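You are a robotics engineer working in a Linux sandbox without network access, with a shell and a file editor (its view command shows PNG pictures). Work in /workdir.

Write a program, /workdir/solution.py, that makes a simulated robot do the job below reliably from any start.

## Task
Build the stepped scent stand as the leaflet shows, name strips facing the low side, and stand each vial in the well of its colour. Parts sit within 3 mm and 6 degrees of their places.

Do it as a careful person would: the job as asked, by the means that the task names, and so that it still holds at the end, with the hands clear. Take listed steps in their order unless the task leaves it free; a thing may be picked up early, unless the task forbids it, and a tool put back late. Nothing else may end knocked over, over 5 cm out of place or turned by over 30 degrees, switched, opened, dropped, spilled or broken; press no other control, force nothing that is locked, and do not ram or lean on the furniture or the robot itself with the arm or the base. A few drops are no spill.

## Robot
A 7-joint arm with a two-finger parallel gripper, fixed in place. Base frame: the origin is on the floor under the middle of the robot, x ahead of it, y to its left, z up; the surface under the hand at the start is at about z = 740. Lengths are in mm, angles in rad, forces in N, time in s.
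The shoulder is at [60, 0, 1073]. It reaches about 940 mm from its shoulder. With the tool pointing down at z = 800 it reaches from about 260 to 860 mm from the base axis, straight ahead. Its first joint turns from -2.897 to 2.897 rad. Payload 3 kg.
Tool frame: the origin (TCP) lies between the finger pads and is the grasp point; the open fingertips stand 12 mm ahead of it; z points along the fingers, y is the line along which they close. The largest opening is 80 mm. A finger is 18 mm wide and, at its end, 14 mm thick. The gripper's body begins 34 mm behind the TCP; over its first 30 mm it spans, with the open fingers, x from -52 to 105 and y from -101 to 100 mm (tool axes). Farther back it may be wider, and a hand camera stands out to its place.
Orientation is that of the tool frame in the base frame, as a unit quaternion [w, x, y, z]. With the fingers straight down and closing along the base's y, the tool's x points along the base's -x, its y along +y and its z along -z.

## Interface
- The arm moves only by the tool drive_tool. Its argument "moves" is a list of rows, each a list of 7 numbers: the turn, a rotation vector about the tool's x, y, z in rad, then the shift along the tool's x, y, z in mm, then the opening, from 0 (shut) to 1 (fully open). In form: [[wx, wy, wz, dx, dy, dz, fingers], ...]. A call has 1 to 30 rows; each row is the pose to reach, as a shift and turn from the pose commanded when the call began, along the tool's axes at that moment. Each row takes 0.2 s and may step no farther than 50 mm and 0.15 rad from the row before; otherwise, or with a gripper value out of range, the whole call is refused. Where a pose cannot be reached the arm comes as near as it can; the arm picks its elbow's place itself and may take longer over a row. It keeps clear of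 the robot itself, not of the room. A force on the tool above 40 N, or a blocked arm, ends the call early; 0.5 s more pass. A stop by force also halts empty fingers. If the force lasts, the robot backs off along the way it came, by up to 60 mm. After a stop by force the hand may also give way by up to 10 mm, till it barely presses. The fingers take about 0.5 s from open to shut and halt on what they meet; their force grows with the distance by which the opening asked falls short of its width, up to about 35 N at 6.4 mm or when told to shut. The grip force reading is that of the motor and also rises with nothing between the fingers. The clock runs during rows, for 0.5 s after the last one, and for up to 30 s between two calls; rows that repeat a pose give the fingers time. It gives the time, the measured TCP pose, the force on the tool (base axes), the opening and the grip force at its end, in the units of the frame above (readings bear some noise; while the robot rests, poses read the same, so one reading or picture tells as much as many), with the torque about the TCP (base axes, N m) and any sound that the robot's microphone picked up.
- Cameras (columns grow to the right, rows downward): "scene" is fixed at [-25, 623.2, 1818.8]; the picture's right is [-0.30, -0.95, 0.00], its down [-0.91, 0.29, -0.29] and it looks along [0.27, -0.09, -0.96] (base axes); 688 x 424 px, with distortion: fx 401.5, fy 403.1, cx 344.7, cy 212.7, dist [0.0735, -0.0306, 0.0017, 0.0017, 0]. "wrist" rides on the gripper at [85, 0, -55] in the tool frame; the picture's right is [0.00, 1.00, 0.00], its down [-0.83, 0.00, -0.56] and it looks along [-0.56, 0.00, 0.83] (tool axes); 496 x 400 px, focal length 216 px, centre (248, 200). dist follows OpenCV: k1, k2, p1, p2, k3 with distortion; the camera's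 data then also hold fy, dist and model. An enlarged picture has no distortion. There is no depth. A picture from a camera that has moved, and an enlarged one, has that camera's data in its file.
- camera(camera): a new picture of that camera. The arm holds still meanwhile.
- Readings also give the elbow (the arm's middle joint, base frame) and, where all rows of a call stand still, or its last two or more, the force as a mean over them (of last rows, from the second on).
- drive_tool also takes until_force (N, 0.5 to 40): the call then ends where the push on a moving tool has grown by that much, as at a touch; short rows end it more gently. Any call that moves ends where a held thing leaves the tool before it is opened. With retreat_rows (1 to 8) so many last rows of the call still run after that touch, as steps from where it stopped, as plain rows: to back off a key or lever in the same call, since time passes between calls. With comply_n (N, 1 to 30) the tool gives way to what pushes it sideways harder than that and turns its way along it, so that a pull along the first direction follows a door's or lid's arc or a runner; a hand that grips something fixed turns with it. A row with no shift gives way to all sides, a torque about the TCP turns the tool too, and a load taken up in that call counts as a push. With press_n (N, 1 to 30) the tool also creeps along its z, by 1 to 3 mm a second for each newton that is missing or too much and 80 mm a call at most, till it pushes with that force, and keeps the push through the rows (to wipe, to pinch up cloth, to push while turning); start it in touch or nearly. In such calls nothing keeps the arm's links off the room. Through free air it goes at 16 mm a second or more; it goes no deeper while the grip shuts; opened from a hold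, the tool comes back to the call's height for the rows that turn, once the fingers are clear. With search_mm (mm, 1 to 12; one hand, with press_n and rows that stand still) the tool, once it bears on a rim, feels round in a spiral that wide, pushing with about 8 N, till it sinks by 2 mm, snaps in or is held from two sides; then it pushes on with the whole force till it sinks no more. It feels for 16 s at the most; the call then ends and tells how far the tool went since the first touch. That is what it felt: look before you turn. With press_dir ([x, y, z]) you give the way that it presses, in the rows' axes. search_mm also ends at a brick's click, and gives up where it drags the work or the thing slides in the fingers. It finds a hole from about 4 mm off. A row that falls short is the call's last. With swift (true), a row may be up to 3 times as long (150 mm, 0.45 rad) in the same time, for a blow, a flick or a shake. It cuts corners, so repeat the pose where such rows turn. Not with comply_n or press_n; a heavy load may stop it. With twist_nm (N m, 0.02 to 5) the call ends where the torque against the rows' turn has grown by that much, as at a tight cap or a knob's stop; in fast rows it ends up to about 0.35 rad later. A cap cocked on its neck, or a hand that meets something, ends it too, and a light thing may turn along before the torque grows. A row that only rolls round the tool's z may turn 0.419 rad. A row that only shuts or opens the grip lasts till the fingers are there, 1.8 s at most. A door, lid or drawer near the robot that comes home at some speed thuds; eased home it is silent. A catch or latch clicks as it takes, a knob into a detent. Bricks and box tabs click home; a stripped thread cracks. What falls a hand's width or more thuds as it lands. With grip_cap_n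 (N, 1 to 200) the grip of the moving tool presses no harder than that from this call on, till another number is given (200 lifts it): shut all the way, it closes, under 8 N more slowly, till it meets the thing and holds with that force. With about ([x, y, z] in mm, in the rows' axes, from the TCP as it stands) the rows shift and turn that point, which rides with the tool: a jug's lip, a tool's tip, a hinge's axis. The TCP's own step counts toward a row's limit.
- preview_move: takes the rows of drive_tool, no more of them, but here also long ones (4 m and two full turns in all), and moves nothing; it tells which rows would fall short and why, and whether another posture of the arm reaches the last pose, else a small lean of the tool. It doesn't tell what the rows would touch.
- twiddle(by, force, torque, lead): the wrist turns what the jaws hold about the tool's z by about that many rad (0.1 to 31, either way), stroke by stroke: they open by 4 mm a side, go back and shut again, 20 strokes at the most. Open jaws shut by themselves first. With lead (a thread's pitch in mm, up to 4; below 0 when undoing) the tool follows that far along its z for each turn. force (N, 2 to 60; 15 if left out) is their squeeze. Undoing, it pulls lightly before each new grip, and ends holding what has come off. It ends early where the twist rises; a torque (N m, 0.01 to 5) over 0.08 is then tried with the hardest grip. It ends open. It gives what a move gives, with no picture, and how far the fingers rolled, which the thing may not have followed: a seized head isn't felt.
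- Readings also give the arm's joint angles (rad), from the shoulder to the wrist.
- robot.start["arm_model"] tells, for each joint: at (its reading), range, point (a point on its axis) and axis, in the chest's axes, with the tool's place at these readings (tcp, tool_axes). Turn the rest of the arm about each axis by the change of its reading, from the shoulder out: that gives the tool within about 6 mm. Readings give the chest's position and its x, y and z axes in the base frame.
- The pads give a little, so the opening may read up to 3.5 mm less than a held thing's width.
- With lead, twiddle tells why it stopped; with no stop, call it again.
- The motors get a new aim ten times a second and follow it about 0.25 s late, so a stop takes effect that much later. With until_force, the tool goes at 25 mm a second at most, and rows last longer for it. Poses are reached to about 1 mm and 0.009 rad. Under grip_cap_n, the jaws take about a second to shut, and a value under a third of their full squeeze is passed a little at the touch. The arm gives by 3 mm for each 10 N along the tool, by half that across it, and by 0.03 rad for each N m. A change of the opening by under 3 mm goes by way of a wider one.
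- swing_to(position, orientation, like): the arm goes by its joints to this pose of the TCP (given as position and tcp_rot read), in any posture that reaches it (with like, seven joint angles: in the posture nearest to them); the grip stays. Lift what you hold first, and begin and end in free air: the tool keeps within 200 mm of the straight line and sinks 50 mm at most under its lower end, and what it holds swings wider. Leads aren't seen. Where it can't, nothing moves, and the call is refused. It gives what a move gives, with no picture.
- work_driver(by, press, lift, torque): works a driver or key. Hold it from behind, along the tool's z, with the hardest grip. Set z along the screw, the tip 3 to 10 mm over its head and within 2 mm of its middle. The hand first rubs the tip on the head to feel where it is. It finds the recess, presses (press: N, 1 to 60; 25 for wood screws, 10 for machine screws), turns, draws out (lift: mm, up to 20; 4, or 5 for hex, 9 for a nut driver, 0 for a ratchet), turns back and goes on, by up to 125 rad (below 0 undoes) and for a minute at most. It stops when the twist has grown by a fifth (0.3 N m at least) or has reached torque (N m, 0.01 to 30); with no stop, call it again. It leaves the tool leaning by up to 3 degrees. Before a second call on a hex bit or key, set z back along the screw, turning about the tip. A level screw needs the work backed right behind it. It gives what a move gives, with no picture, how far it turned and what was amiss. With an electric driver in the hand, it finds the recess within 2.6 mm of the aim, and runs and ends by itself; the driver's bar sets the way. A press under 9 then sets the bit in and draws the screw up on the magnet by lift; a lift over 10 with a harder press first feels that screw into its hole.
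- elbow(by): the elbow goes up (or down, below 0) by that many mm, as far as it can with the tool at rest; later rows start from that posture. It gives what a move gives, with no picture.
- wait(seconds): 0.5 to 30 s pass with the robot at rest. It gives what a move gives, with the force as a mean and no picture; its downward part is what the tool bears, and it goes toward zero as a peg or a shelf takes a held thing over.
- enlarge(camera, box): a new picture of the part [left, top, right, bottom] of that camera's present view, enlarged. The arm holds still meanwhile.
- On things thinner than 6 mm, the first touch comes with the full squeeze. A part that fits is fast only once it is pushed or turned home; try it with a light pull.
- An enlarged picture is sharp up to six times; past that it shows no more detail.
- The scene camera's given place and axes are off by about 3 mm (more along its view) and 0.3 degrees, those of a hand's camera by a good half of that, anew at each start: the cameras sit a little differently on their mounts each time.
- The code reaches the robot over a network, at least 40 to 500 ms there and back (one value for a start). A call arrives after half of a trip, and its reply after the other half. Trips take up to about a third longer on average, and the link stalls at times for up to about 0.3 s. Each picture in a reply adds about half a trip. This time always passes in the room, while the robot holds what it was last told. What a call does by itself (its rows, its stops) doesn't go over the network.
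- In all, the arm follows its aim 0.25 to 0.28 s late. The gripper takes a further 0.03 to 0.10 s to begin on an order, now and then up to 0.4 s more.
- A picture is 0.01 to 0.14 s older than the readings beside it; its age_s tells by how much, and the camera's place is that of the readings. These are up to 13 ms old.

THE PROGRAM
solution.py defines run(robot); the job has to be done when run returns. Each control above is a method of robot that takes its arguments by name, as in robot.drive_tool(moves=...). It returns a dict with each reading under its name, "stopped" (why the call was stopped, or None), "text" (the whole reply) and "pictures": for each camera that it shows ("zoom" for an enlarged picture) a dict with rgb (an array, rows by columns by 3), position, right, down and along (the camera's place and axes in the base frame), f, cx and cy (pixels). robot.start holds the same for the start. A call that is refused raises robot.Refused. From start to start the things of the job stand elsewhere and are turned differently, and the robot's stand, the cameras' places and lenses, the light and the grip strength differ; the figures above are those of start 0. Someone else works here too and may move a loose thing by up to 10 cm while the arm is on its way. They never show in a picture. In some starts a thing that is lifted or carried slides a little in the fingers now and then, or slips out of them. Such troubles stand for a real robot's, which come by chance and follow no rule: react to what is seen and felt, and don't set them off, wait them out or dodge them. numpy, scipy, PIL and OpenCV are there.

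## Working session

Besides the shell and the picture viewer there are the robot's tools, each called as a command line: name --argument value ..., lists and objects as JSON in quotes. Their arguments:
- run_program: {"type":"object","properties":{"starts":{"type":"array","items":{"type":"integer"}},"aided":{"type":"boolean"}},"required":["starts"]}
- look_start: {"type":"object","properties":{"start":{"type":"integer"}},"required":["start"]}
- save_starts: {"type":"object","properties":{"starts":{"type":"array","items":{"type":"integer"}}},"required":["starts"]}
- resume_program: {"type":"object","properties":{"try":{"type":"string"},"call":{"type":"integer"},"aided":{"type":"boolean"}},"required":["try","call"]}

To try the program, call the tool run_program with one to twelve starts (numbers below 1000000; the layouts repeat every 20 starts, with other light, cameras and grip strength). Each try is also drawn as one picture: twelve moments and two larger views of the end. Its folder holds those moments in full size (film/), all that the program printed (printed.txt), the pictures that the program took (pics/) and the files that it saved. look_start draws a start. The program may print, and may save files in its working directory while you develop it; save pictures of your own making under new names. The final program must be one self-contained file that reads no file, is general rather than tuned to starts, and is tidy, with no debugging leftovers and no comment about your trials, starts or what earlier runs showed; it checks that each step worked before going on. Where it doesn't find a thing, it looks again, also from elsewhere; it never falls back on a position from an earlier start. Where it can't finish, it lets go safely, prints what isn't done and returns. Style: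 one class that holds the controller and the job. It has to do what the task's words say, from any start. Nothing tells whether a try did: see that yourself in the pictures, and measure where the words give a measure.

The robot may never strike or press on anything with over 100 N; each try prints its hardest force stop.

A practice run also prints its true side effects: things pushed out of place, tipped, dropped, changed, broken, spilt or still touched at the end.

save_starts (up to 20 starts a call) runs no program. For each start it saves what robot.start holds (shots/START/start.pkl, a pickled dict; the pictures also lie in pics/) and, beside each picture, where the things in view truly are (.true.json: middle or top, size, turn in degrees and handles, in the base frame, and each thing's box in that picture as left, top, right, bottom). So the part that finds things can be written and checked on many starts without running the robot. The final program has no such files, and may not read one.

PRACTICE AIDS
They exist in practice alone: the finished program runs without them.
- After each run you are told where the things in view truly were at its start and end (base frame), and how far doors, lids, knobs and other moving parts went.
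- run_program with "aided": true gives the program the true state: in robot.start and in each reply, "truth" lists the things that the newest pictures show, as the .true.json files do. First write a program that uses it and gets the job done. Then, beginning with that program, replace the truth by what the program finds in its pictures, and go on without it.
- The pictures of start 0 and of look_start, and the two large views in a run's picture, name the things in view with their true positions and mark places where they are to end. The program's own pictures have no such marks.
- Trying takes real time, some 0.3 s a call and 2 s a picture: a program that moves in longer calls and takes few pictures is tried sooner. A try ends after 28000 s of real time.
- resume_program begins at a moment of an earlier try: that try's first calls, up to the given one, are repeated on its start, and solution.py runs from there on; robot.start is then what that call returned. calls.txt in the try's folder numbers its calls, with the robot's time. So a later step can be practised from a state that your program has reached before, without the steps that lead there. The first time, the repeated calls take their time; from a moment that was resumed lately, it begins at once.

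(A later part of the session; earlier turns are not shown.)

```bash
cd /workdir && ls . dev src runs && wc -l src/*.py && cat src/a_geometry.py src/b_parts.py
```

```text
.:
dev
pics
runs
shots
solution.py
src
start0
view

dev:
a1.py
a2.py
a3.py
a4.py
a5.py
ba.py
build.py
col.pkl
ds.py
ed.py
layouts.pkl
layouts.py
mont.py
plan_draw.py
puts.sh
rv.py
sol.py
survey.py
survey2.py
t1.py
t10.py
t2.py
t3.py
t4.py
t5.py
t6.py
t7.py
t8.py
t9.py
tail.py
x1.py
x2.py
xlib.py

runs:
002_start1
003_start0
005_start4
006_start4
007_start9
008_start20
008_start21
008_start22
008_start23
008_start24
008_start25
008_start26
008_start27
008_start28
008_start29
009_start0
010_start0
010_start11
010_start2
010_start8
011_start0
012_start0
013_start2

src:
a_geometry.py
b_parts.py
c_arm.py
d_vision.py
e_plan.py
f_job.py
  126 src/a_geometry.py
  163 src/b_parts.py
   94 src/c_arm.py
  270 src/d_vision.py
  127 src/e_plan.py
  530 src/f_job.py
 1310 total
"""Builds the stepped scent stand and stands each vial in the well of its colour.

Lengths are in mm and angles in rad. A pose is a 4 x 4 matrix. A part's frame has its
origin under the middle of its foot; in the stand's frame the low side is -y.
"""
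from functools import lru_cache
from itertools import chain, islice, product
from types import SimpleNamespace as Record

import cv2
import numpy as np
from scipy import fft, ndimage
from scipy.optimize import linear_sum_assignment
from scipy.spatial import ConvexHull
from scipy.spatial.transform import Rotation

DEG = np.pi / 180
X, Y, Z = np.eye(3)


# ---------------------------------------------------------------- poses and solids

def pose(shift=(0, 0, 0), turn=(0, 0, 0)):
    out = np.eye(4)
    out[:3, :3] = cv2.Rodrigues(np.array(turn, float))[0]
    out[:3, 3] = shift
    return out


def inverse(frame):
    out = np.eye(4)
    out[:3, :3] = frame[:3, :3].T
    out[:3, 3] = -frame[:3, 3] @ frame[:3, :3]
    return out


def apply(frame, points):
    return np.asarray(points) @ frame[:3, :3].T + frame[:3, 3]


def raised(frame, height):
    return pose(height * Z) @ frame


def turn_of(frame):
    return Rotation.from_matrix(frame[:3, :3]).as_rotvec()


def nudge(twist, centre):
    """The motion that turns by twist[3:] about centre and then shifts by twist[:3]."""
    return pose(centre + twist[:3], twist[3:]) @ pose(-centre)


def norm(vectors):
    return np.linalg.norm(vectors, axis=-1)


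def unit(vectors):
    return vectors / (norm(vectors)[..., None] + 1e-12)


def wrap(angle, middle=0.0):
    return (angle - middle + np.pi) % (2 * np.pi) - np.pi + middle


def corners(xs, ys, zs):
    return list(product(xs, ys, zs))


def circle(radius, z, x=0.0, sides=24):
    angles = np.arange(sides) * 2 * np.pi / sides
    return [(x + radius * np.cos(a), radius * np.sin(a), z) for a in angles]


def body(*lumps, pitch=5.0):
    """A union of convex lumps, each given by its corners: their planes and edge points."""
    planes, first, points = [], [], []
    for lump in lumps:
        hull = ConvexHull(np.array(lump, float))
        faces, face_of = np.unique(hull.equations.round(5) + 0.0, axis=0, return_inverse=True)
        first.append(sum(map(len, planes)))
        planes.append(faces)
        for i, k in product(range(len(hull.simplices)), range(3)):
            if face_of.flat[i] < face_of.flat[hull.neighbors[i, k]]:
                a, b = hull.points[np.delete(hull.simplices[i], k)]
                points.append(np.linspace(a, b, int(norm(b - a) / pitch) + 2))
    points = np.unique(np.vstack(points).round(2), axis=0)
    centre = (points.min(0) + points.max(0)) / 2
    return Record(planes=np.vstack(planes), first=first, points=points, centre=centre,
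                  radius=norm(points - centre).max(), lumps=[np.array(c, float) for c in lumps])


def outside(solid, points):
    """How far points lie outside a body, at least; negative inside."""
    heights = solid.planes[:, :3] @ points.T + solid.planes[:, 3:]
    return np.min([lump.max(0) for lump in np.split(heights, solid.first[1:])], axis=0)


def gap(a, pose_a, b, pose_b, enough):
    """The distance between two bodies, told only up to `enough`."""
    least = enough
    b_in_a = inverse(pose_a) @ pose_b
    if norm(apply(b_in_a, b.centre) - a.centre) > a.radius + b.radius + enough:
        return least
    for solid, other, frame in ((a, b, b_in_a), (b, a, inverse(b_in_a))):
        points = apply(frame, other.points)
        points = points[norm(points - solid.centre) < solid.radius + enough]
        if len(points):
            least = min(least, outside(solid, points).min())
    return least


def hides(solid, frame, eye, points):
    """Which points the body hides from the eye."""
    back = inverse(frame)
    normals, offsets = solid.planes[:, :3], solid.planes[:, 3:] + 0.5
    at_point = normals @ apply(back, points).T + offsets
    slope = normals @ apply(back, eye)[:, None] + offsets - at_point + 1e-9
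    crossing = -at_point / slope
    hidden = np.zeros(len(points), bool)
    for enters, leaves in zip(np.split(np.where(slope < 0, crossing, 0), solid.first[1:]),
                              np.split(np.where(slope > 0, crossing, 1), solid.first[1:])):
        hidden |= enters.max(0).clip(0) < leaves.min(0).clip(None, 1)
    return hidden


# ---------------------------------------------------------------- the kit

SLOT_X, SLOT_FLOOR = 92.0, 10.0
RACK_X, RACK_FLOOR = 32.0, 4.0
STEPS = ((-50.0, 26.0), (0.0, 60.0), (50.0, 94.0))  # middle and height, from the low side on
WELLS, WELL_FLOOR = (52.0, 0.0, -52.0), 5.0
ROWS = {"base note shelf": ("black", "red", "brown"),  # from the low step up, in WELLS' order
        "heart note shelf": ("blue", "purple", "pink"),
        "top note shelf": ("green", "orange", "yellow")}

PAINTS = {  # hue and its leeway in degrees, range of saturation, range of brightness
    "black": (0, 180, 0, 0.27, 0, 0.8), "red": (0, 12, 0.28, 1, 0.4, 3),
    "brown": (20, 12, 0.18, 0.6, 0.2, 1.15), "blue": (220, 25, 0.15, 1, 0.4, 3),
    "purple": (272, 27, 0.15, 1, 0.4, 3), "pink": (338, 22, 0.12, 0.5, 0.45, 3),
    "green": (120, 50, 0.15, 1, 0.35, 3), "orange": (25, 11, 0.5, 1, 0.7, 3),
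    "yellow": (51, 10, 0.25, 1, 0.45, 3), "beech": (33, 9, 0.15, 0.65, 0.3, 3),
    "paper": (0, 180, 0, 0.16, 0.95, 3), "table": (0, 180, 0, 0.14, 0.65, 1.4)}


def line(a, b, trim=1.5, pitch=3.0):
    """Samples of an edge that a picture shows: rows of point and direction."""
    a, b = np.array(a, float), np.array(b, float)
    way = unit(b - a)
    count = int((norm(b - a) - 2 * trim) / pitch) + 2
    return np.hstack([np.linspace(a + trim * way, b - trim * way, count), [way] * count])


def loop(points, **how):
    return np.vstack([line(a, b, **how) for a, b in zip(points, np.roll(points, 1, 0))])


def rectangle(x, half_x, half_y, z, **how):
    return loop([(x + i * half_x, k * half_y, z) for i, k in ((1, 1), (-1, 1), (-1, -1), (1, -1))],
                **how)


def ring(radius, z, x=0.0, sides=32):
    points = np.array(circle(radius, z, x, sides))
    return np.hstack([points, np.cross(Z, points - (x, 0, z)) / radius])


def grasps_at(point, closing, approach, width, leans, cost):
    """Grasps with the pads' middle at a point, leaning about the line along which they close."""
    grasps = []
    for side, lean in product((-1, 1), leans):
        square = pose(point)
        square[:3, :3] = np.transpose([np.cross(side * closing, approach), side * closing, approach])
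        grasps.append(Record(pose=square @ pose(turn=lean * DEG * Y) @ pose(-3 * Z), width=width,
                             cost=cost))
    return grasps


def slotted_board(half_x, half_y, top, slot_x, floor):
    ys, zs = (-half_y, half_y), (0, top)
    return body(corners((-half_x, half_x), ys, (0, floor)),
                corners((5 - slot_x, slot_x - 5), ys, zs),
                *[corners((s * (slot_x + 5), s * half_x), ys, zs) for s in (-1, 1)],
                *[corners((-half_x, half_x), (s * 75.5, s * half_y), zs) for s in (-1, 1)],
                pitch=10)


def base_shape():
    edges = [rectangle(0, 114.7, 89.7, 21.55, trim=9, pitch=4)]
    edges += [rectangle(x, 5.8, 76.6, 22, pitch=6) for x in (-SLOT_X, SLOT_X)]
    return Record(body=slotted_board(115, 90, 22, SLOT_X, SLOT_FLOOR), edges=np.vstack(edges),
                  drums=[], skin=corners((-106, -70, -25, 25, 70, 106), (-80, -30, 30, 80), [22]),
                  rests=[pose()])


def rack_shape():
    return Record(body=slotted_board(55, 85, 18, RACK_X, RACK_FLOOR),
                  edges=rectangle(0, 55, 85, 18, trim=6), drums=[],
                  skin=corners((-47, -12, 12, 47), (-78, -40, 0, 40, 78), [18]), rests=[pose()])


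def cheek_shape():
    faces = (-4.5, 4.5)
    profile, lumps, skin, edges = [(75, 0), (-75, 0)], [], [], []
    for y, z in STEPS:
        profile += [(y - 25, z), (y - 9, z), (y - 9, z + 16), (y + 9, z + 16), (y + 9, z),
                    (y + 25, z)]
        lumps += [corners(faces, (y - 25, 75), (0, z)),
                  corners(faces, (y - 9, y + 9), (z - 2, z + 13))
                  + corners(faces, (y - 7, y + 7), [z + 16])]
        skin += [(0, y - 17, z), (0, y, z + 16), (0, y + 17, z)]
        skin += corners(faces, (y - 15, y + 15), (z - 6, z / 2 + 6))
    edges += [loop([(x, y, z) for y, z in profile], trim=3) for x in faces]
    crossings = [(75, 0), (-75, 0), (75, STEPS[2][1])]
    for y, z in STEPS:
        crossings += [(y - 25, z), (y - 7, z + 16), (y + 7, z + 16)]
    edges += [line((-4.5, y, z), (4.5, y, z), pitch=1.6) for y, z in crossings]
    grasps = [grasp for y, z, cost in ((36, 79, 0), (36, 84, 0.5), (50, 88, 1.5), (0, 62, 1),
                                       (0, 52, 1), (-14, 50, 2), (-50, 26, 8))
              for grasp in grasps_at((0, y, z), X, -Z, 9, range(-50, 51, 10), cost)]
    grasps += grasps_at((0, 50, 87), Y, -Z, 50, range(-40, 41, 5), 6)
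    grasps += grasps_at((0, 50, 105), Y, -Z, 18, range(-40, 41, 5), 12)
    return Record(body=body(*lumps), edges=np.vstack(edges), drums=[], skin=skin, grasps=grasps,
                  twins=[pose()], rests=[pose()] + [pose(4.5 * Z, s * 90 * DEG * Y) for s in (-1, 1)])


def shelf_shape():
    edges = [rectangle(0, 109.9, 21.9, z, trim=4, pitch=4) for z in (0.7, 15.6)]
    edges += [rectangle(x, 5.1, 9.6, z) for x in (-SLOT_X, SLOT_X) for z in (0, 16)]
    edges += [line((x, y, 0), (x, y, 16)) for x in (-109.5, 109.5) for y in (-21.5, 21.5)]
    edges += [ring(radius, 16, x) for x in WELLS for radius in (18.3, 20.55)]
    skin = corners((-103, -80, -26, 26, 80, 103), (-16, 16), (0, 16))
    skin += corners(range(-90, 91, 30), [22], [8])
    grasps = [grasp for x in range(-100, 101, 10) for lean in range(-50, 51, 10)
              for grasp in grasps_at((x, 0, 11 + min(abs(lean) / 20, 2)), Y, -Z, 44, [lean],
                                     (x / 35) ** 2 + abs(x) / 40)]
    hooks = [grasp for x, side, lean in product((0, -35, 35), (-1, 1), range(-50, 51, 5))
             for grasp in grasps_at((x, side * (34 + abs(lean) / 9), 14), X, -Z, 44, [lean], abs(x) / 20)]
    return Record(body=body(corners((-110, 110), (-22, 22), (0, 16))), edges=np.vstack(edges),
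                  drums=[], skin=skin, grasps=grasps, hooks=hooks, twins=[pose()],
                  rests=[pose(), pose(16 * Z, np.pi * X)]
                  + [pose(22 * Z, s * 90 * DEG * X) for s in (-1, 1)])


def vial_shape():
    glass, cap = 11.3, 10.6
    solid = body(circle(glass, 0, sides=12) + circle(glass, 42, sides=12),
                 circle(cap, 41, sides=12) + circle(cap, 64, sides=12), pitch=8)
    edges = [ring(10, 64.35), ring(cap, 45.2), ring(glass, 38), ring(glass, 11.8)]
    drums = [(cap, z) for z in range(48, 63, 2)] + [(glass, z) for z in range(9, 38, 2)]
    skin = circle(5, 64, sides=8) + circle(cap, 51, sides=12) + circle(cap, 58, sides=12)
    grasps = [grasp for z, cost in ((54, 0), (58, 1.5)) for lean in range(-50, 51, 5)
              for grasp in grasps_at((0, 0, z), Y, -Z, 21, [lean], cost)[:1]]
    return Record(body=solid, edges=np.vstack(edges), drums=drums, skin=skin, grasps=grasps,
                  twins=[pose(turn=spin * DEG * Z) for spin in range(0, 360, 15)],
                  rests=[pose(), pose(glass * Z, 90 * DEG * Y)])


def leaflet_shape():
    def printed(*spots):
        return [(x, up * np.sin(35 * DEG) - 96, up * np.cos(35 * DEG) + 8) for x, up in spots]
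    sheet = printed((-210, 0), (210, 0), (210, 315), (-210, 315))
    plan = printed((58, 10.5), (145, 10.5), (145, 75), (58, 75))
    return Record(body=body(sheet + corners((-210, 210), (-96, 96), [0]), pitch=12),
                  edges=np.vstack([loop(sheet, pitch=12), loop(plan, trim=4)]), drums=[],
                  skin=printed(*product((-190, -165, -30, 30, 175), (20, 45, 70))), rests=[pose()])


BASE, RACK, CHEEK = base_shape(), rack_shape(), cheek_shape()
SHELF, VIAL, LEAFLET = shelf_shape(), vial_shape(), leaflet_shape()
CHEEKS = ("first cheek", "second cheek")
KIT = {"leaflet": (LEAFLET, "paper"), "base": (BASE, "brown"), "rack": (RACK, "beech"),
       **{shelf: (SHELF, row[-1]) for shelf, row in ROWS.items()},
       **{cheek: (CHEEK, "beech") for cheek in CHEEKS},
       **{f"{paint} vial": (VIAL, paint) for row in ROWS.values() for paint in row}}
SHAPE, PAINT = ({name: entry[i] for name, entry in KIT.items()} for i in (0, 1))


def seating(cheeks, slots):
    """What carries each part and where it sits on that, in the leaflet's order."""
    seats = {cheek: ("base", pose((x, 0, SLOT_FLOOR))) for cheek, x in zip(cheeks, slots)}
    for shelf, (y, z) in zip(ROWS, STEPS):
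        seats[shelf] = "base", pose((0, y, SLOT_FLOOR + z))
    for shelf in reversed(ROWS):
        for paint, x in zip(ROWS[shelf], WELLS):
            seats[f"{paint} vial"] = shelf, pose((x, 0, WELL_FLOOR))
    return seats
```

```bash
cd /workdir && cat src/c_arm.py src/e_plan.py
```

```text
# ---------------------------------------------------------------- the robot

UPPER_ARM, FOREARM, FOREARM_BEND = 326.6, 392.8, 12.1 * DEG
WRIST_BACK, WRIST_SIDE = 207.0, 88.0
FULL_OPENING = 80.0

HAND = body(corners((-19, 19), (-101, 101), [-34]) + corners((-32, 32), (-104, 104), [-100]),
            corners((-52, -20), (-18, 18), (-84, -42)),
            corners((74, 106), (-16, 16), (-80, -46)),
            corners([30], (-8, 8), (-102, -86)) + corners([80], (-8, 8), (-82, -64)),
            corners((-42, 42), (-94, 106), (-136, -100)),
            circle(50, -100, sides=10) + circle(50, -290, sides=10), pitch=12)
WRIST = body(corners((-300, 55), (-125, 125), (-58, 58)), pitch=25)
PADS = Record(drums=[], body=body(HAND.lumps[0]), edges=np.vstack([  # of the open fingers
    line(np.multiply(a, (1, side, 1)), np.multiply(b, (1, side, 1)), trim=0, pitch=1)
    for side in (-1, 1)
    for a, b in (((9, 42, 9.1), (9, 48, 9.1)), ((9, 49.3, -4), (9, 49.3, 7)),
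                 ((7, 48.1, -5.6), (-7, 48.1, -5.6)), ((-9, 42, -5.6), (-9, 47, -5.6)))]))
POINTING_DOWN = pose(turn=np.pi * Y)


@lru_cache
def fingers(opening):
    lumps = []
    for side in (-1, 1):
        def section(half_x, inner, outer, z):
            return corners((-half_x, half_x), side * (opening / 2 + np.array([inner, outer])), [z])
        knuckle = section(9.5, 0, 16, -9)
        lumps += [section(6.5, 0, 14, 12) + section(9, 0, 14, 9.5) + knuckle,
                  knuckle + section(11, 10, 26.5, -24) + section(11, 8, 26.5, -36)]
    return body(*lumps)


def tilt_of(tool):
    return np.arccos(np.clip(-tool[2, 2], -1, 1))


def posture(shoulder, tool):
    """The arm at a tool pose, elbow up: spare reach, wrist angles and the wrist's pose."""
    axis = tool[:3, 2]
    knuckle = tool[:3, 3] - WRIST_BACK * axis - shoulder
    forearm = unit(knuckle)
    for _ in range(5):
        outward = unit(forearm - (forearm @ axis) * axis)
        wrist = knuckle - WRIST_SIDE * outward
        span, ahead = norm(wrist), unit(wrist * (1, 1, 0))
        cosine = (span ** 2 + FOREARM ** 2 - UPPER_ARM ** 2) / (2 * span * FOREARM)
        dip = np.arccos(min(cosine, 1)) - np.arcsin(wrist[2] / span)
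        forearm = ahead * np.cos(dip + FOREARM_BEND) - Z * np.sin(dip + FOREARM_BEND)
    frame = pose(shoulder + wrist, np.arctan2(ahead[1], ahead[0]) * Z) @ pose(turn=dip * Y)
    return Record(spare=UPPER_ARM + FOREARM - span, wrist=frame,
                  twist=np.arccos(np.clip(np.cross(outward, axis) @ frame[:3, 1], -1, 1)),
                  bend=np.arctan2(forearm @ outward, forearm @ axis),
                  roll=wrap(np.arctan2(outward @ tool[:3, 1], -outward @ tool[:3, 0]), -45 * DEG))


def to_polar(shoulder, tool):
    """A tool pose as bearing, distance and height from the shoulder, roll, and lean (two)."""
    x, y, _ = tool[:3, 3] - shoulder
    bearing = np.arctan2(y, x)
    lean = unit(np.cross(-tool[2, :3], Z)) * tilt_of(tool)
    upright = tool @ pose(turn=-lean)
    roll = bearing - np.arctan2(-upright[1, 0], -upright[0, 0])
    return np.array([bearing, np.hypot(x, y), tool[2, 3],
                     wrap(roll, posture(shoulder, tool).roll), *lean[:2]])


def from_polar(shoulder, polar, spare=-np.inf):
    """The tool pose of polar values, drawn in as far as needed to keep some spare reach."""
    bearing, distance, height, roll, *lean = polar
    ahead = np.array([np.cos(bearing), np.sin(bearing), 0])
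    tool = pose((*shoulder[:2], height) + distance * ahead, (bearing - roll) * Z)
    tool = tool @ POINTING_DOWN @ pose(turn=(*lean, 0))
    for _ in range(4):
        lack = spare - posture(shoulder, tool).spare
        if lack < 0.2:
            break
        tool[:3, 3] -= lack * ahead
    return tool


def paced(poses, stride, swing):
    """Poses along a path, at most a stride and a swing apart, easing in and out."""
    moves = [(b[:3, 3] - a[:3, 3], turn_of(inverse(a) @ b)) for a, b in zip(poses, poses[1:])]
    marks = np.cumsum([0] + [max(norm(s) / stride, norm(t) / swing, 1e-6) for s, t in moves])
    count = int(np.ceil(marks[-1])) + (2 if marks[-1] * stride > 10 and stride > 5 else 0)
    steps = np.minimum(np.arange(1, count + 1), np.arange(count, 0, -1)).clip(0, 3)
    out = []
    for at in np.interp(np.cumsum(steps) / steps.sum() * marks[-1], marks, range(len(marks))):
        i = min(int(at), len(moves) - 1)
        out.append(pose(moves[i][0] * (at - i)) @ poses[i] @ pose(turn=moves[i][1] * (at - i)))
    return out


# ---------------------------------------------------------------- planning

TAKING_PLAYS, LEAVING_PLAYS = (24, 14, 8), (12, 7)
EASY, AWKWARD = 10.0, 20.0  # costs of a move
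BERTH, LOW_THINGS, CEILING = 15.0, 65.0, 400.0  # for travel: distance kept, heights over the table
POLAR_STEP = (0.025, 18, 18, 0.12, 0.1, 0.1)


def strain(arm):
    """What a posture costs; infinite where a joint comes too near its limit."""
    off_middle = abs(arm.roll + 45 * DEG)
    if arm.spare < 8 or arm.bend < 0.2 or arm.twist > 100 * DEG or off_middle > 150 * DEG:
        return np.inf
    return ((max(0, 35 - arm.spare) / 15) ** 2 + (arm.twist / 0.8) ** 2
            + (max(0, off_middle - 125 * DEG) / 0.3) ** 2 + 0.1 * abs(arm.roll))


def clearance(solid, frame, obstacles, floor, enough):
    """A body's distance from the table and the obstacles, told only up to `enough`."""
    return min([enough, apply(frame, solid.points)[:, 2].min() - floor]
               + [gap(solid, frame, *obstacle, enough) for obstacle in obstacles])


def stance(room, shape, place, twins, grasp, plays, limit=np.inf):
    """The cheapest way to have the hand round a part at a place, or None.

    room holds the shoulder, the table's height and the obstacles; twins are the turns that
    leave the part as it is; plays are how far the fingers may open beyond it, the best first.
    """
    options = [(twin, place @ twin @ grasp.pose) for twin in twins]
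    options = [(twin, tool, posture(room.shoulder, tool)) for twin, tool in options
               if tilt_of(tool) < 62 * DEG and (tilt_of(tool) / 0.4) ** 2 < limit]
    own = gap(HAND, grasp.pose, shape.body, pose(), 8) if options else 0
    best = None
    for twin, tool, arm in sorted(options, key=lambda option: strain(option[2])):
        cost = strain(arm) + (tilt_of(tool) / 0.4) ** 2 + tilt_of(tool) / 0.5 + (8 - own) / 4
        if cost >= limit or own < 2:
            continue
        hand = clearance(HAND, tool, room.obstacles, room.floor, 15)
        cost += ((15 - hand) / 4) ** 2
        if hand < 3 or cost >= limit:
            continue
        if clearance(WRIST, arm.wrist, room.obstacles, room.floor, 15) < 15:
            continue
        for play in plays:
            opening = round(grasp.width + play)
            tips = clearance(fingers(opening), tool, room.obstacles, room.floor - 5, 6)
            total = cost + ((6 - tips) / 1.5) ** 2 + (plays[0] - play) / 8
            if tips > 1.5 and total < limit:
                best, limit = Record(tool=tool, twin=twin, opening=opening, cost=total), total
            if tips >= 6:
                break
    return best


def choose_grasp(room, shape, start, goal, enough=0.0):
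    """The cheapest move (or one cheap enough) that takes a part from start to goal, or None."""
    best, limit = None, np.inf
    for grasp in sorted(shape.grasps, key=lambda grasp: grasp.cost + 6 * tilt_of(start @ grasp.pose)):
        left = limit - grasp.cost
        take = stance(room, shape, start, shape.twins, grasp, TAKING_PLAYS, left)
        put = take and stance(room, shape, goal, shape.twins, grasp, LEAVING_PLAYS, left - take.cost)
        if put:
            limit = grasp.cost + take.cost + put.cost
            best = Record(grasp=grasp, take=take, put=put, goal=goal, cost=limit, drags=False)
        if limit <= enough:
            break
    return best


def choose_drag(room, start, goal):
    """A move that draws a shelf nearer with the fingertips, till it can be gripped, or None."""
    away = np.sign(start[:3, 1] @ (start[:3, 3] - room.shoulder))
    hooked = Record(body=SHELF.body, twins=SHELF.twins,
                    grasps=[hook for hook in SHELF.hooks if hook.pose[1, 3] * away > 0])
    for distance in range(20, 161, 20):
        end = start @ pose(-away * (distance + 10) * Y)
        if clearance(SHELF.body, end, room.obstacles, -np.inf, 2) < 2:
            break
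        onward = choose_grasp(room, SHELF, start @ pose(-away * distance * Y), goal, EASY)
        move = onward and onward.cost < AWKWARD and choose_grasp(room, hooked, start, end)
        if move:
            move.drags = True
            return move
    return None


def is_free(room, load, tool, berth):
    """Whether the load (bodies with their poses in the tool's frame) may travel at a pose."""
    solids = [(solid, tool @ frame) for solid, frame in load]
    solids.append((WRIST, posture(room.shoulder, tool).wrist))
    return all(clearance(*solid, room.obstacles, room.floor + LOW_THINGS, berth) >= berth
               for solid in solids)


def free_above(room, load, tool):
    """The lowest pose straight above a tool pose from which the load may set out."""
    while not is_free(room, load, tool, BERTH + 5) and tool[2, 3] < room.floor + CEILING:
        tool = raised(tool, 10)
    return tool


def route(room, load, start, end):
    """The lowest free path between two free poses, round the shoulder and upright, or None."""
    ends = np.array([to_polar(room.shoulder, start), to_polar(room.shoulder, end)])
    spare = min([25] + [posture(room.shoulder, tool).spare for tool in (start, end)])
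    lowest = ends[:, 2].max()
    heights = np.arange(lowest, max(lowest + 1, room.floor + CEILING), 20)
    for height, farthest in product(heights, (np.inf, ends[:, 1].min(), 500)):
        lifted = ends.copy()
        lifted[:, 2] = height
        upright = lifted * (1, 1, 1, 1, 0, 0)
        upright[:, 1] = upright[:, 1].clip(None, farthest)
        stops = [ends[0], lifted[0], *upright, lifted[1], ends[1]]
        if norm(turn_of(inverse(start) @ end)) < 0.4 and farthest == np.inf:
            del stops[2:4]
        path = [start]
        for polar in [a + (b - a) * share for a, b in zip(stops, stops[1:]) for share in
                      np.linspace(0, 1, int(np.ceil(norm((b - a) / POLAR_STEP))) + 1)[1:]]:
            path.append(from_polar(room.shoulder, polar, spare))
            if not is_free(room, load, path[-1], BERTH):
                break
        else:
            return path + [end]
    return None
```

```bash
cd /workdir && cat src/d_vision.py
```

```text
# ---------------------------------------------------------------- seeing

OPPONENT = np.float32([[0.33, 0.34, 0.33], [0.7, -0.7, 0], [0.45, 0.45, -0.9]])
FAINT_EDGE = 2.5  # grey levels per pixel
FINEST = 0.5  # offsets of edges count in pixels, or in this length where a pixel is smaller


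def project(view, points):
    """Pixels and depths of points."""
    local = apply(inverse(view.camera), points)
    depth = local[..., 2].clip(1e-3)
    return local[..., :2] * view.f / depth[..., None] + view.centre, depth


def sample(image, pixels, blend=cv2.INTER_LINEAR):
    return cv2.remap(image, pixels.clip(-9, 9999).astype(np.float32), None, blend)


def make_view(picture, mount, tool, opening):
    """A picture with its camera's pose, its gradients and the pixels clear of the hand."""
    given = pose(picture["position"])
    given[:3, :3] = np.transpose([picture["right"], picture["down"], picture["along"]])
    view = Record(given=given, camera=given @ mount, f=picture["f"], tool=tool,
                  centre=np.array([picture["cx"], picture["cy"]]) - 0.5)
    rgb = cv2.GaussianBlur(np.float32(picture["rgb"]), (0, 0), 0.7)
    view.clear = np.pad(np.ones((rgb.shape[0] - 6, rgb.shape[1] - 6), np.uint8), 3)
    for lump in fingers(round(opening)).lumps + HAND.lumps[:1]:
        blot_out(view, apply(tool, lump[lump[:, 2] > -40]))
    channels = rgb @ OPPONENT.T
    view.slopes = [cv2.Scharr(channels, cv2.CV_32F, *way, scale=1 / 32) for way in ((1, 0), (0, 1))]
    plain = (view.clear > 0) & (rgb.min(2) > 0.72 * rgb.max(2)) & (rgb.min(2) > 80)
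    view.colour = rgb / np.float32(np.median(rgb[plain], 0) if plain.sum() > 500 else 170)
    return view


def blot_out(view, points):
    """Leaves the part of a view that the points span out of all later looking."""
    pixels, depth = project(view, points)
    hull = cv2.convexHull(pixels[depth > 5].astype(np.int32))
    cv2.fillConvexPoly(view.clear, hull, 0)
    cv2.polylines(view.clear, [hull], True, 0, int(view.f / 30))


def in_sight(view, points, blockers):
    """Which points the picture shows; blockers are pairs of body and pose."""
    pixels, depth = project(view, points)
    seen = (sample(view.clear, pixels[None], cv2.INTER_NEAREST)[0] > 0) & (depth > 35)
    eye = view.camera[:3, 3]
    rays = unit(points - eye)
    for solid, frame in blockers:
        middle = apply(frame, solid.centre) - eye
        near = seen & (middle @ middle - (rays @ middle) ** 2 < solid.radius ** 2)
        if near.any():
            seen[near] = ~hides(solid, frame, eye, points[near])
    return seen


def outline(shape, frame, eye):
    """A shape's edge samples, with the flanks of its round parts as seen from the eye."""
    edges = [shape.edges]
    x, y, _ = apply(inverse(frame), eye)
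    for (radius, z), side in product(shape.drums if np.hypot(x, y) > 15 else [], (-1, 1)):
        angle = np.arctan2(y, x) + side * np.arccos(radius / np.hypot(x, y))
        edges.append([[radius * np.cos(angle), radius * np.sin(angle), z, 0, 0, 1]])
    edges = np.concatenate(edges)
    return apply(frame, edges[:, :3]), edges[:, 3:] @ frame[:3, :3].T


def match_edges(view, members, blockers, floor, centre, spread):
    """Looks across each visible edge of the members (shape, pose) for edges in the picture.

    Gives, per sample, the offsets and strengths of the edges found, the sample's weight,
    and how its offset follows a twist of the members about the centre.
    """
    eye, axes = view.camera[:3, 3], view.camera[:3, :3]
    points, ways = map(np.vstack, zip(*[outline(*member, eye) for member in members]))
    seen = points[:, 2] > floor + 1.5
    seen &= in_sight(view, points, [(s.body, frame) for s, frame in members] + blockers)
    if not seen.any():
        return None
    points, ways = points[seen], ways[seen]
    pixels, depth = project(view, points)
    along = project(view, points + ways)[0] - pixels
    weight, along = norm(along).clip(0, 1), unit(along)
    across = along[:, ::-1] * (1, -1)
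    pull = np.c_[across * view.f, -np.sum(across * (pixels - view.centre), 1)] @ axes.T
    pull /= depth[:, None]
    grain = (FINEST * view.f / depth).clip(1)[:, None]
    jacobian = np.hstack([pull, np.cross(points - centre, pull)]) / grain

    reach = np.ceil(np.clip(2.5 * norm(jacobian * spread).max() + 3, 4, 40))
    offsets = np.arange(-reach, reach + 0.1, 0.5)
    probes = pixels[:, None] + offsets[:, None] * (grain * across)[:, None]
    gx, gy = (sample(slope, probes, cv2.INTER_CUBIC) for slope in view.slopes)
    total = np.sum(gx ** 2 + gy ** 2, 2)
    power = np.sum((gx * across[:, :1, None] + gy * across[:, 1:, None]) ** 2, 2)
    before, here, after = power[:, :-2], power[:, 1:-1], power[:, 2:]
    strength = (4 * power - 3 * total).clip(0) / (total + FAINT_EDGE ** 2)
    strength *= np.sqrt(power / (ndimage.maximum_filter1d(power, 13) + 1e-9))
    strength = strength[:, 1:-1] * (here > before) * (here >= after)
    where = offsets[1:-1] + 0.25 * (after - before) / (2 * here - before - after).clip(1e-6)
    best = np.argsort(-strength, 1)[:, :8]
    return (np.take_along_axis(where, best, 1).clip(-99, 99), np.take_along_axis(strength, best, 1),
            weight, jacobian)


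def pull_of_edges(where, strength, weight, moved, blur):
    """Each sample's offset to its likeliest edge, and how far to trust that."""
    vote = strength * np.exp(-0.5 * ((where - moved[:, None]) / blur) ** 2)
    return where[np.arange(len(where)), vote.argmax(1)], vote.max(1) * weight


def fit(members, views, blockers, floor, spread, rounds=2):
    """Moves the members as one onto their edges in the views.

    spread holds the expected errors along and about the base axes. Gives the motion,
    the share of the visible edges that the pictures bear out, and their amount.
    """
    spread = np.array(spread, float) + 1e-6
    centre = apply(members[0][1], members[0][0].body.centre)
    chance = np.random.default_rng(0)
    twist = np.zeros(6)
    result = Record(motion=pose(), score=0.0, amount=0.0)
    for lap in range(rounds):
        moved = [(shape, nudge(twist, centre) @ frame) for shape, frame in members]
        found = [match_edges(view, moved, blockers, floor, centre, spread / (1 + 2 * lap))
                 for view in views]
        if not any(found):
            break
        where, strength, weight, jacobian = map(np.concatenate, zip(*filter(None, found)))
        step = np.zeros(6)
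        scatter = np.median(norm(jacobian * spread))
        some = chance.permutation(len(where))[:200]
        for scale in (1.2, 0.6, 0.3) if lap == 0 and scatter > 0.7 else ():
            trials = step + np.vstack([np.zeros(6), chance.normal(size=(300, 6))]) * spread * scale
            miss = np.float32(where[some]) - np.float32(trials @ jacobian[some].T)[..., None]
            votes = strength[some] * np.exp(-0.5 * (miss / max(1, 0.3 * scale * float(scatter))) ** 2)
            step = trials[np.argmax(votes.max(2) @ weight[some] / weight[some].sum()
                                    - 0.003 * np.sum((trials / spread) ** 2, 1))]
        for blur in (1.5, 1.5, 1.2, 1.2, 1.0, 1.0, 0.8, 0.8):
            offset, trust = pull_of_edges(where, strength, weight, jacobian @ step, blur)
            step = np.linalg.solve(jacobian.T * trust @ jacobian + np.diag(spread ** -2),
                                   jacobian.T @ (trust * offset) - twist / spread ** 2)
        twist += step
        result = Record(motion=nudge(twist, centre), score=trust.sum() / weight.sum(),
                        amount=weight.sum())
    return result


def calibrate(members, views, blockers, floor, mount):
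    """One step of fitting the camera's mount to the finger pads and to things on the table.

    Gives the new mount, the table's rise and each member's motion.
    """
    spread = np.array([3] * 3 + [0.01] * 3 + [10] + [5, 5, 0.05] * len(members))
    normal, target = np.diag(spread ** -2), np.zeros(len(spread))
    target[:6] = -np.r_[mount[:3, 3], turn_of(mount)] / spread[:6] ** 2
    sights = [(i, member, view) for (i, member), view in product(enumerate(members), views)]
    sights += [(None, (PADS, view.tool), Record(**{**vars(view), "clear": view.clear | 1}))
               for view in views]
    for i, (shape, frame), view in sights:
        alone = fit([(shape, frame)], [view], blockers, floor, (2, 2, 2, 0, 0, 0.005), rounds=1)
        moved = alone.motion @ frame
        centre, eye, axes = frame[:3, 3], view.camera[:3, 3], view.camera[:3, :3]
        found = match_edges(view, [(shape, moved)], blockers, floor, centre, 0)
        if alone.score < 0.35 or alone.amount < 20 or not found:
            continue
        *edges, jacobian = found
        offset, trust = pull_of_edges(*edges, np.zeros(len(jacobian)), 0.8)
        offset += jacobian @ np.r_[moved[:3, 3] - centre, turn_of(alone.motion)]
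        rows = np.zeros((len(offset), len(spread)))
        rows[:, :3] = -jacobian[:, :3] @ axes
        rows[:, 3:6] = -(jacobian[:, 3:] + np.cross(centre - eye, jacobian[:, :3])) @ axes
        if i is not None:
            rows[:, [7 + 3 * i, 8 + 3 * i, 6, 9 + 3 * i]] = jacobian[:, [0, 1, 2, 5]]
        normal += rows.T * trust @ rows
        target += rows.T @ (trust * offset)
    step = np.linalg.solve(normal, target)
    motions = [nudge(np.array([x, y, step[6], 0, 0, yaw]), frame[:3, 3])
               for (x, y, yaw), (_, frame) in zip(step[7:].reshape(-1, 3), members)]
    return mount @ pose(step[:3], step[3:6]), step[6], motions


def colours_at(points, views, blockers):
    """The colours seen at the points, as multiples of each picture's plain grey."""
    seen = [sample(view.colour, project(view, points)[0][None])[0][in_sight(view, points, blockers)]
            for view in views]
    return np.vstack(seen)


def paint_share(colours, paint):
    """The share of the colours that fit a paint."""
    if not len(colours):
        return 0.0
    hue, leeway, least, most, darkest, lightest = PAINTS[paint]
    h, s, v = cv2.cvtColor(colours[None], cv2.COLOR_RGB2HSV)[0].T
    return np.mean((abs((h - hue + 180) % 360 - 180) <= leeway) & (least <= s) & (s <= most)
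                   & (darkest <= v) & (v <= lightest))


def make_chart(views, low, high, cell=2.0):
    """A grid over the table on which the views are laid together, level by level."""
    size = [fft.next_fast_len(int(n)) for n in (np.array(high) - low) / cell]
    return Record(views=views, low=np.array(low, float), cell=cell, size=size, levels={})


def flatten(chart, view, image, z):
    """A picture laid on the chart at height z, and how much each cell of it counts."""
    plane = np.array([[chart.cell, 0, chart.low[0]], [0, chart.cell, chart.low[1]],
                      [0, 0, z], [0, 0, 1]])
    lens = np.array([[view.f, 0, view.centre[0]], [0, view.f, view.centre[1]], [0, 0, 1]])
    warp = lens @ inverse(view.camera)[:3] @ plane
    flat, clear = (cv2.warpPerspective(layer, warp, chart.size,
                                       flags=cv2.INTER_LINEAR | cv2.WARP_INVERSE_MAP)
                   for layer in (image, view.clear))
    columns, rows = (np.arange(n, dtype=np.float32) for n in chart.size)
    a, b, c = map(float, warp[2])
    depth = a * columns + b * rows[:, None] + c
    detail = float(view.f ** 2 * max(view.camera[2, 3] - z, 1)) / depth.clip(30) ** 3
    return flat, clear * (depth > 30) * detail.clip(0, 0.5)


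def edge_map(chart, z):
    """Edges that the views agree on at height z: unit numbers with twice the edge's angle."""
    if z not in chart.levels:
        total, weights = 0, 0.03
        for view in chart.views:
            flat, weight = flatten(chart, view, view.colour @ (160 * OPPONENT.T), z)
            gx, gy = (cv2.Scharr(flat, cv2.CV_32F, *way, scale=1 / 32) for way in ((1, 0), (0, 1)))
            xx, yy, xy = (cv2.transform(p, np.ones((1, 3))) for p in (gx * gx, gy * gy, gx * gy))
            total += (yy - xx - 2j * xy) * (weight / (xx + yy + 2 * FAINT_EDGE ** 2))
            weights += weight
        chart.levels[z] = fft.fft2(total / weights)
    return chart.levels[z]


def sweep(chart, shape, rest, floor, count):
    """The likeliest poses of a shape that rests in one way on a floor."""
    points, ways = outline(shape, rest, 1e4 * Z)
    shown = (abs(ways[:, 2]) < 0.5) & (points[:, 2] > 1.5)
    shown &= ~hides(shape.body, rest, 1e4 * Z, points)
    points, ways = points[shown], ways[shown]
    tall = points[:, 2].max() > 70
    if not tall:
        top = points[:, 2] > points[:, 2].max() - 12
        points, ways = points[top], ways[top]
        points[:, 2] = np.median(points[:, 2])
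    round_about = bool(shape.drums) and rest[2, 2] > 0.9
    radius = norm(points[:, :2]).max()
    best = np.full(chart.size[::-1], -1, np.float32)
    heading = np.zeros_like(best)
    for yaw in [0] if round_about else np.arange(0, 2 * np.pi, 2 * chart.cell / radius):
        turn = pose(turn=yaw * Z)
        cells = np.round(apply(turn, points)[:, :2] / chart.cell).astype(int) % chart.size
        twice = (apply(turn, ways) @ (1, 1j, 0)) ** 2
        spectrum = 0
        for z in np.unique(points[:, 2].round()):
            stencil = np.zeros(best.shape, np.complex64)
            level = points[:, 2].round() == z
            np.add.at(stencil, (cells[level, 1], cells[level, 0]), twice[level])
            spectrum += edge_map(chart, round(floor + z)) * fft.fft2(stencil).conj()
        score = fft.ifft2(spectrum).real
        heading[score > best] = yaw
        best = np.maximum(best, score)
    peaks = np.argwhere((best == ndimage.maximum_filter(best, 9)) & (best > 0.05 * len(points)))
    peaks = sorted(peaks, key=lambda peak: -best[tuple(peak)])[:count]
    return [pose((*(chart.low + peak[::-1] * chart.cell), floor), heading[tuple(peak)] * Z) @ rest
            for peak in peaks]
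```

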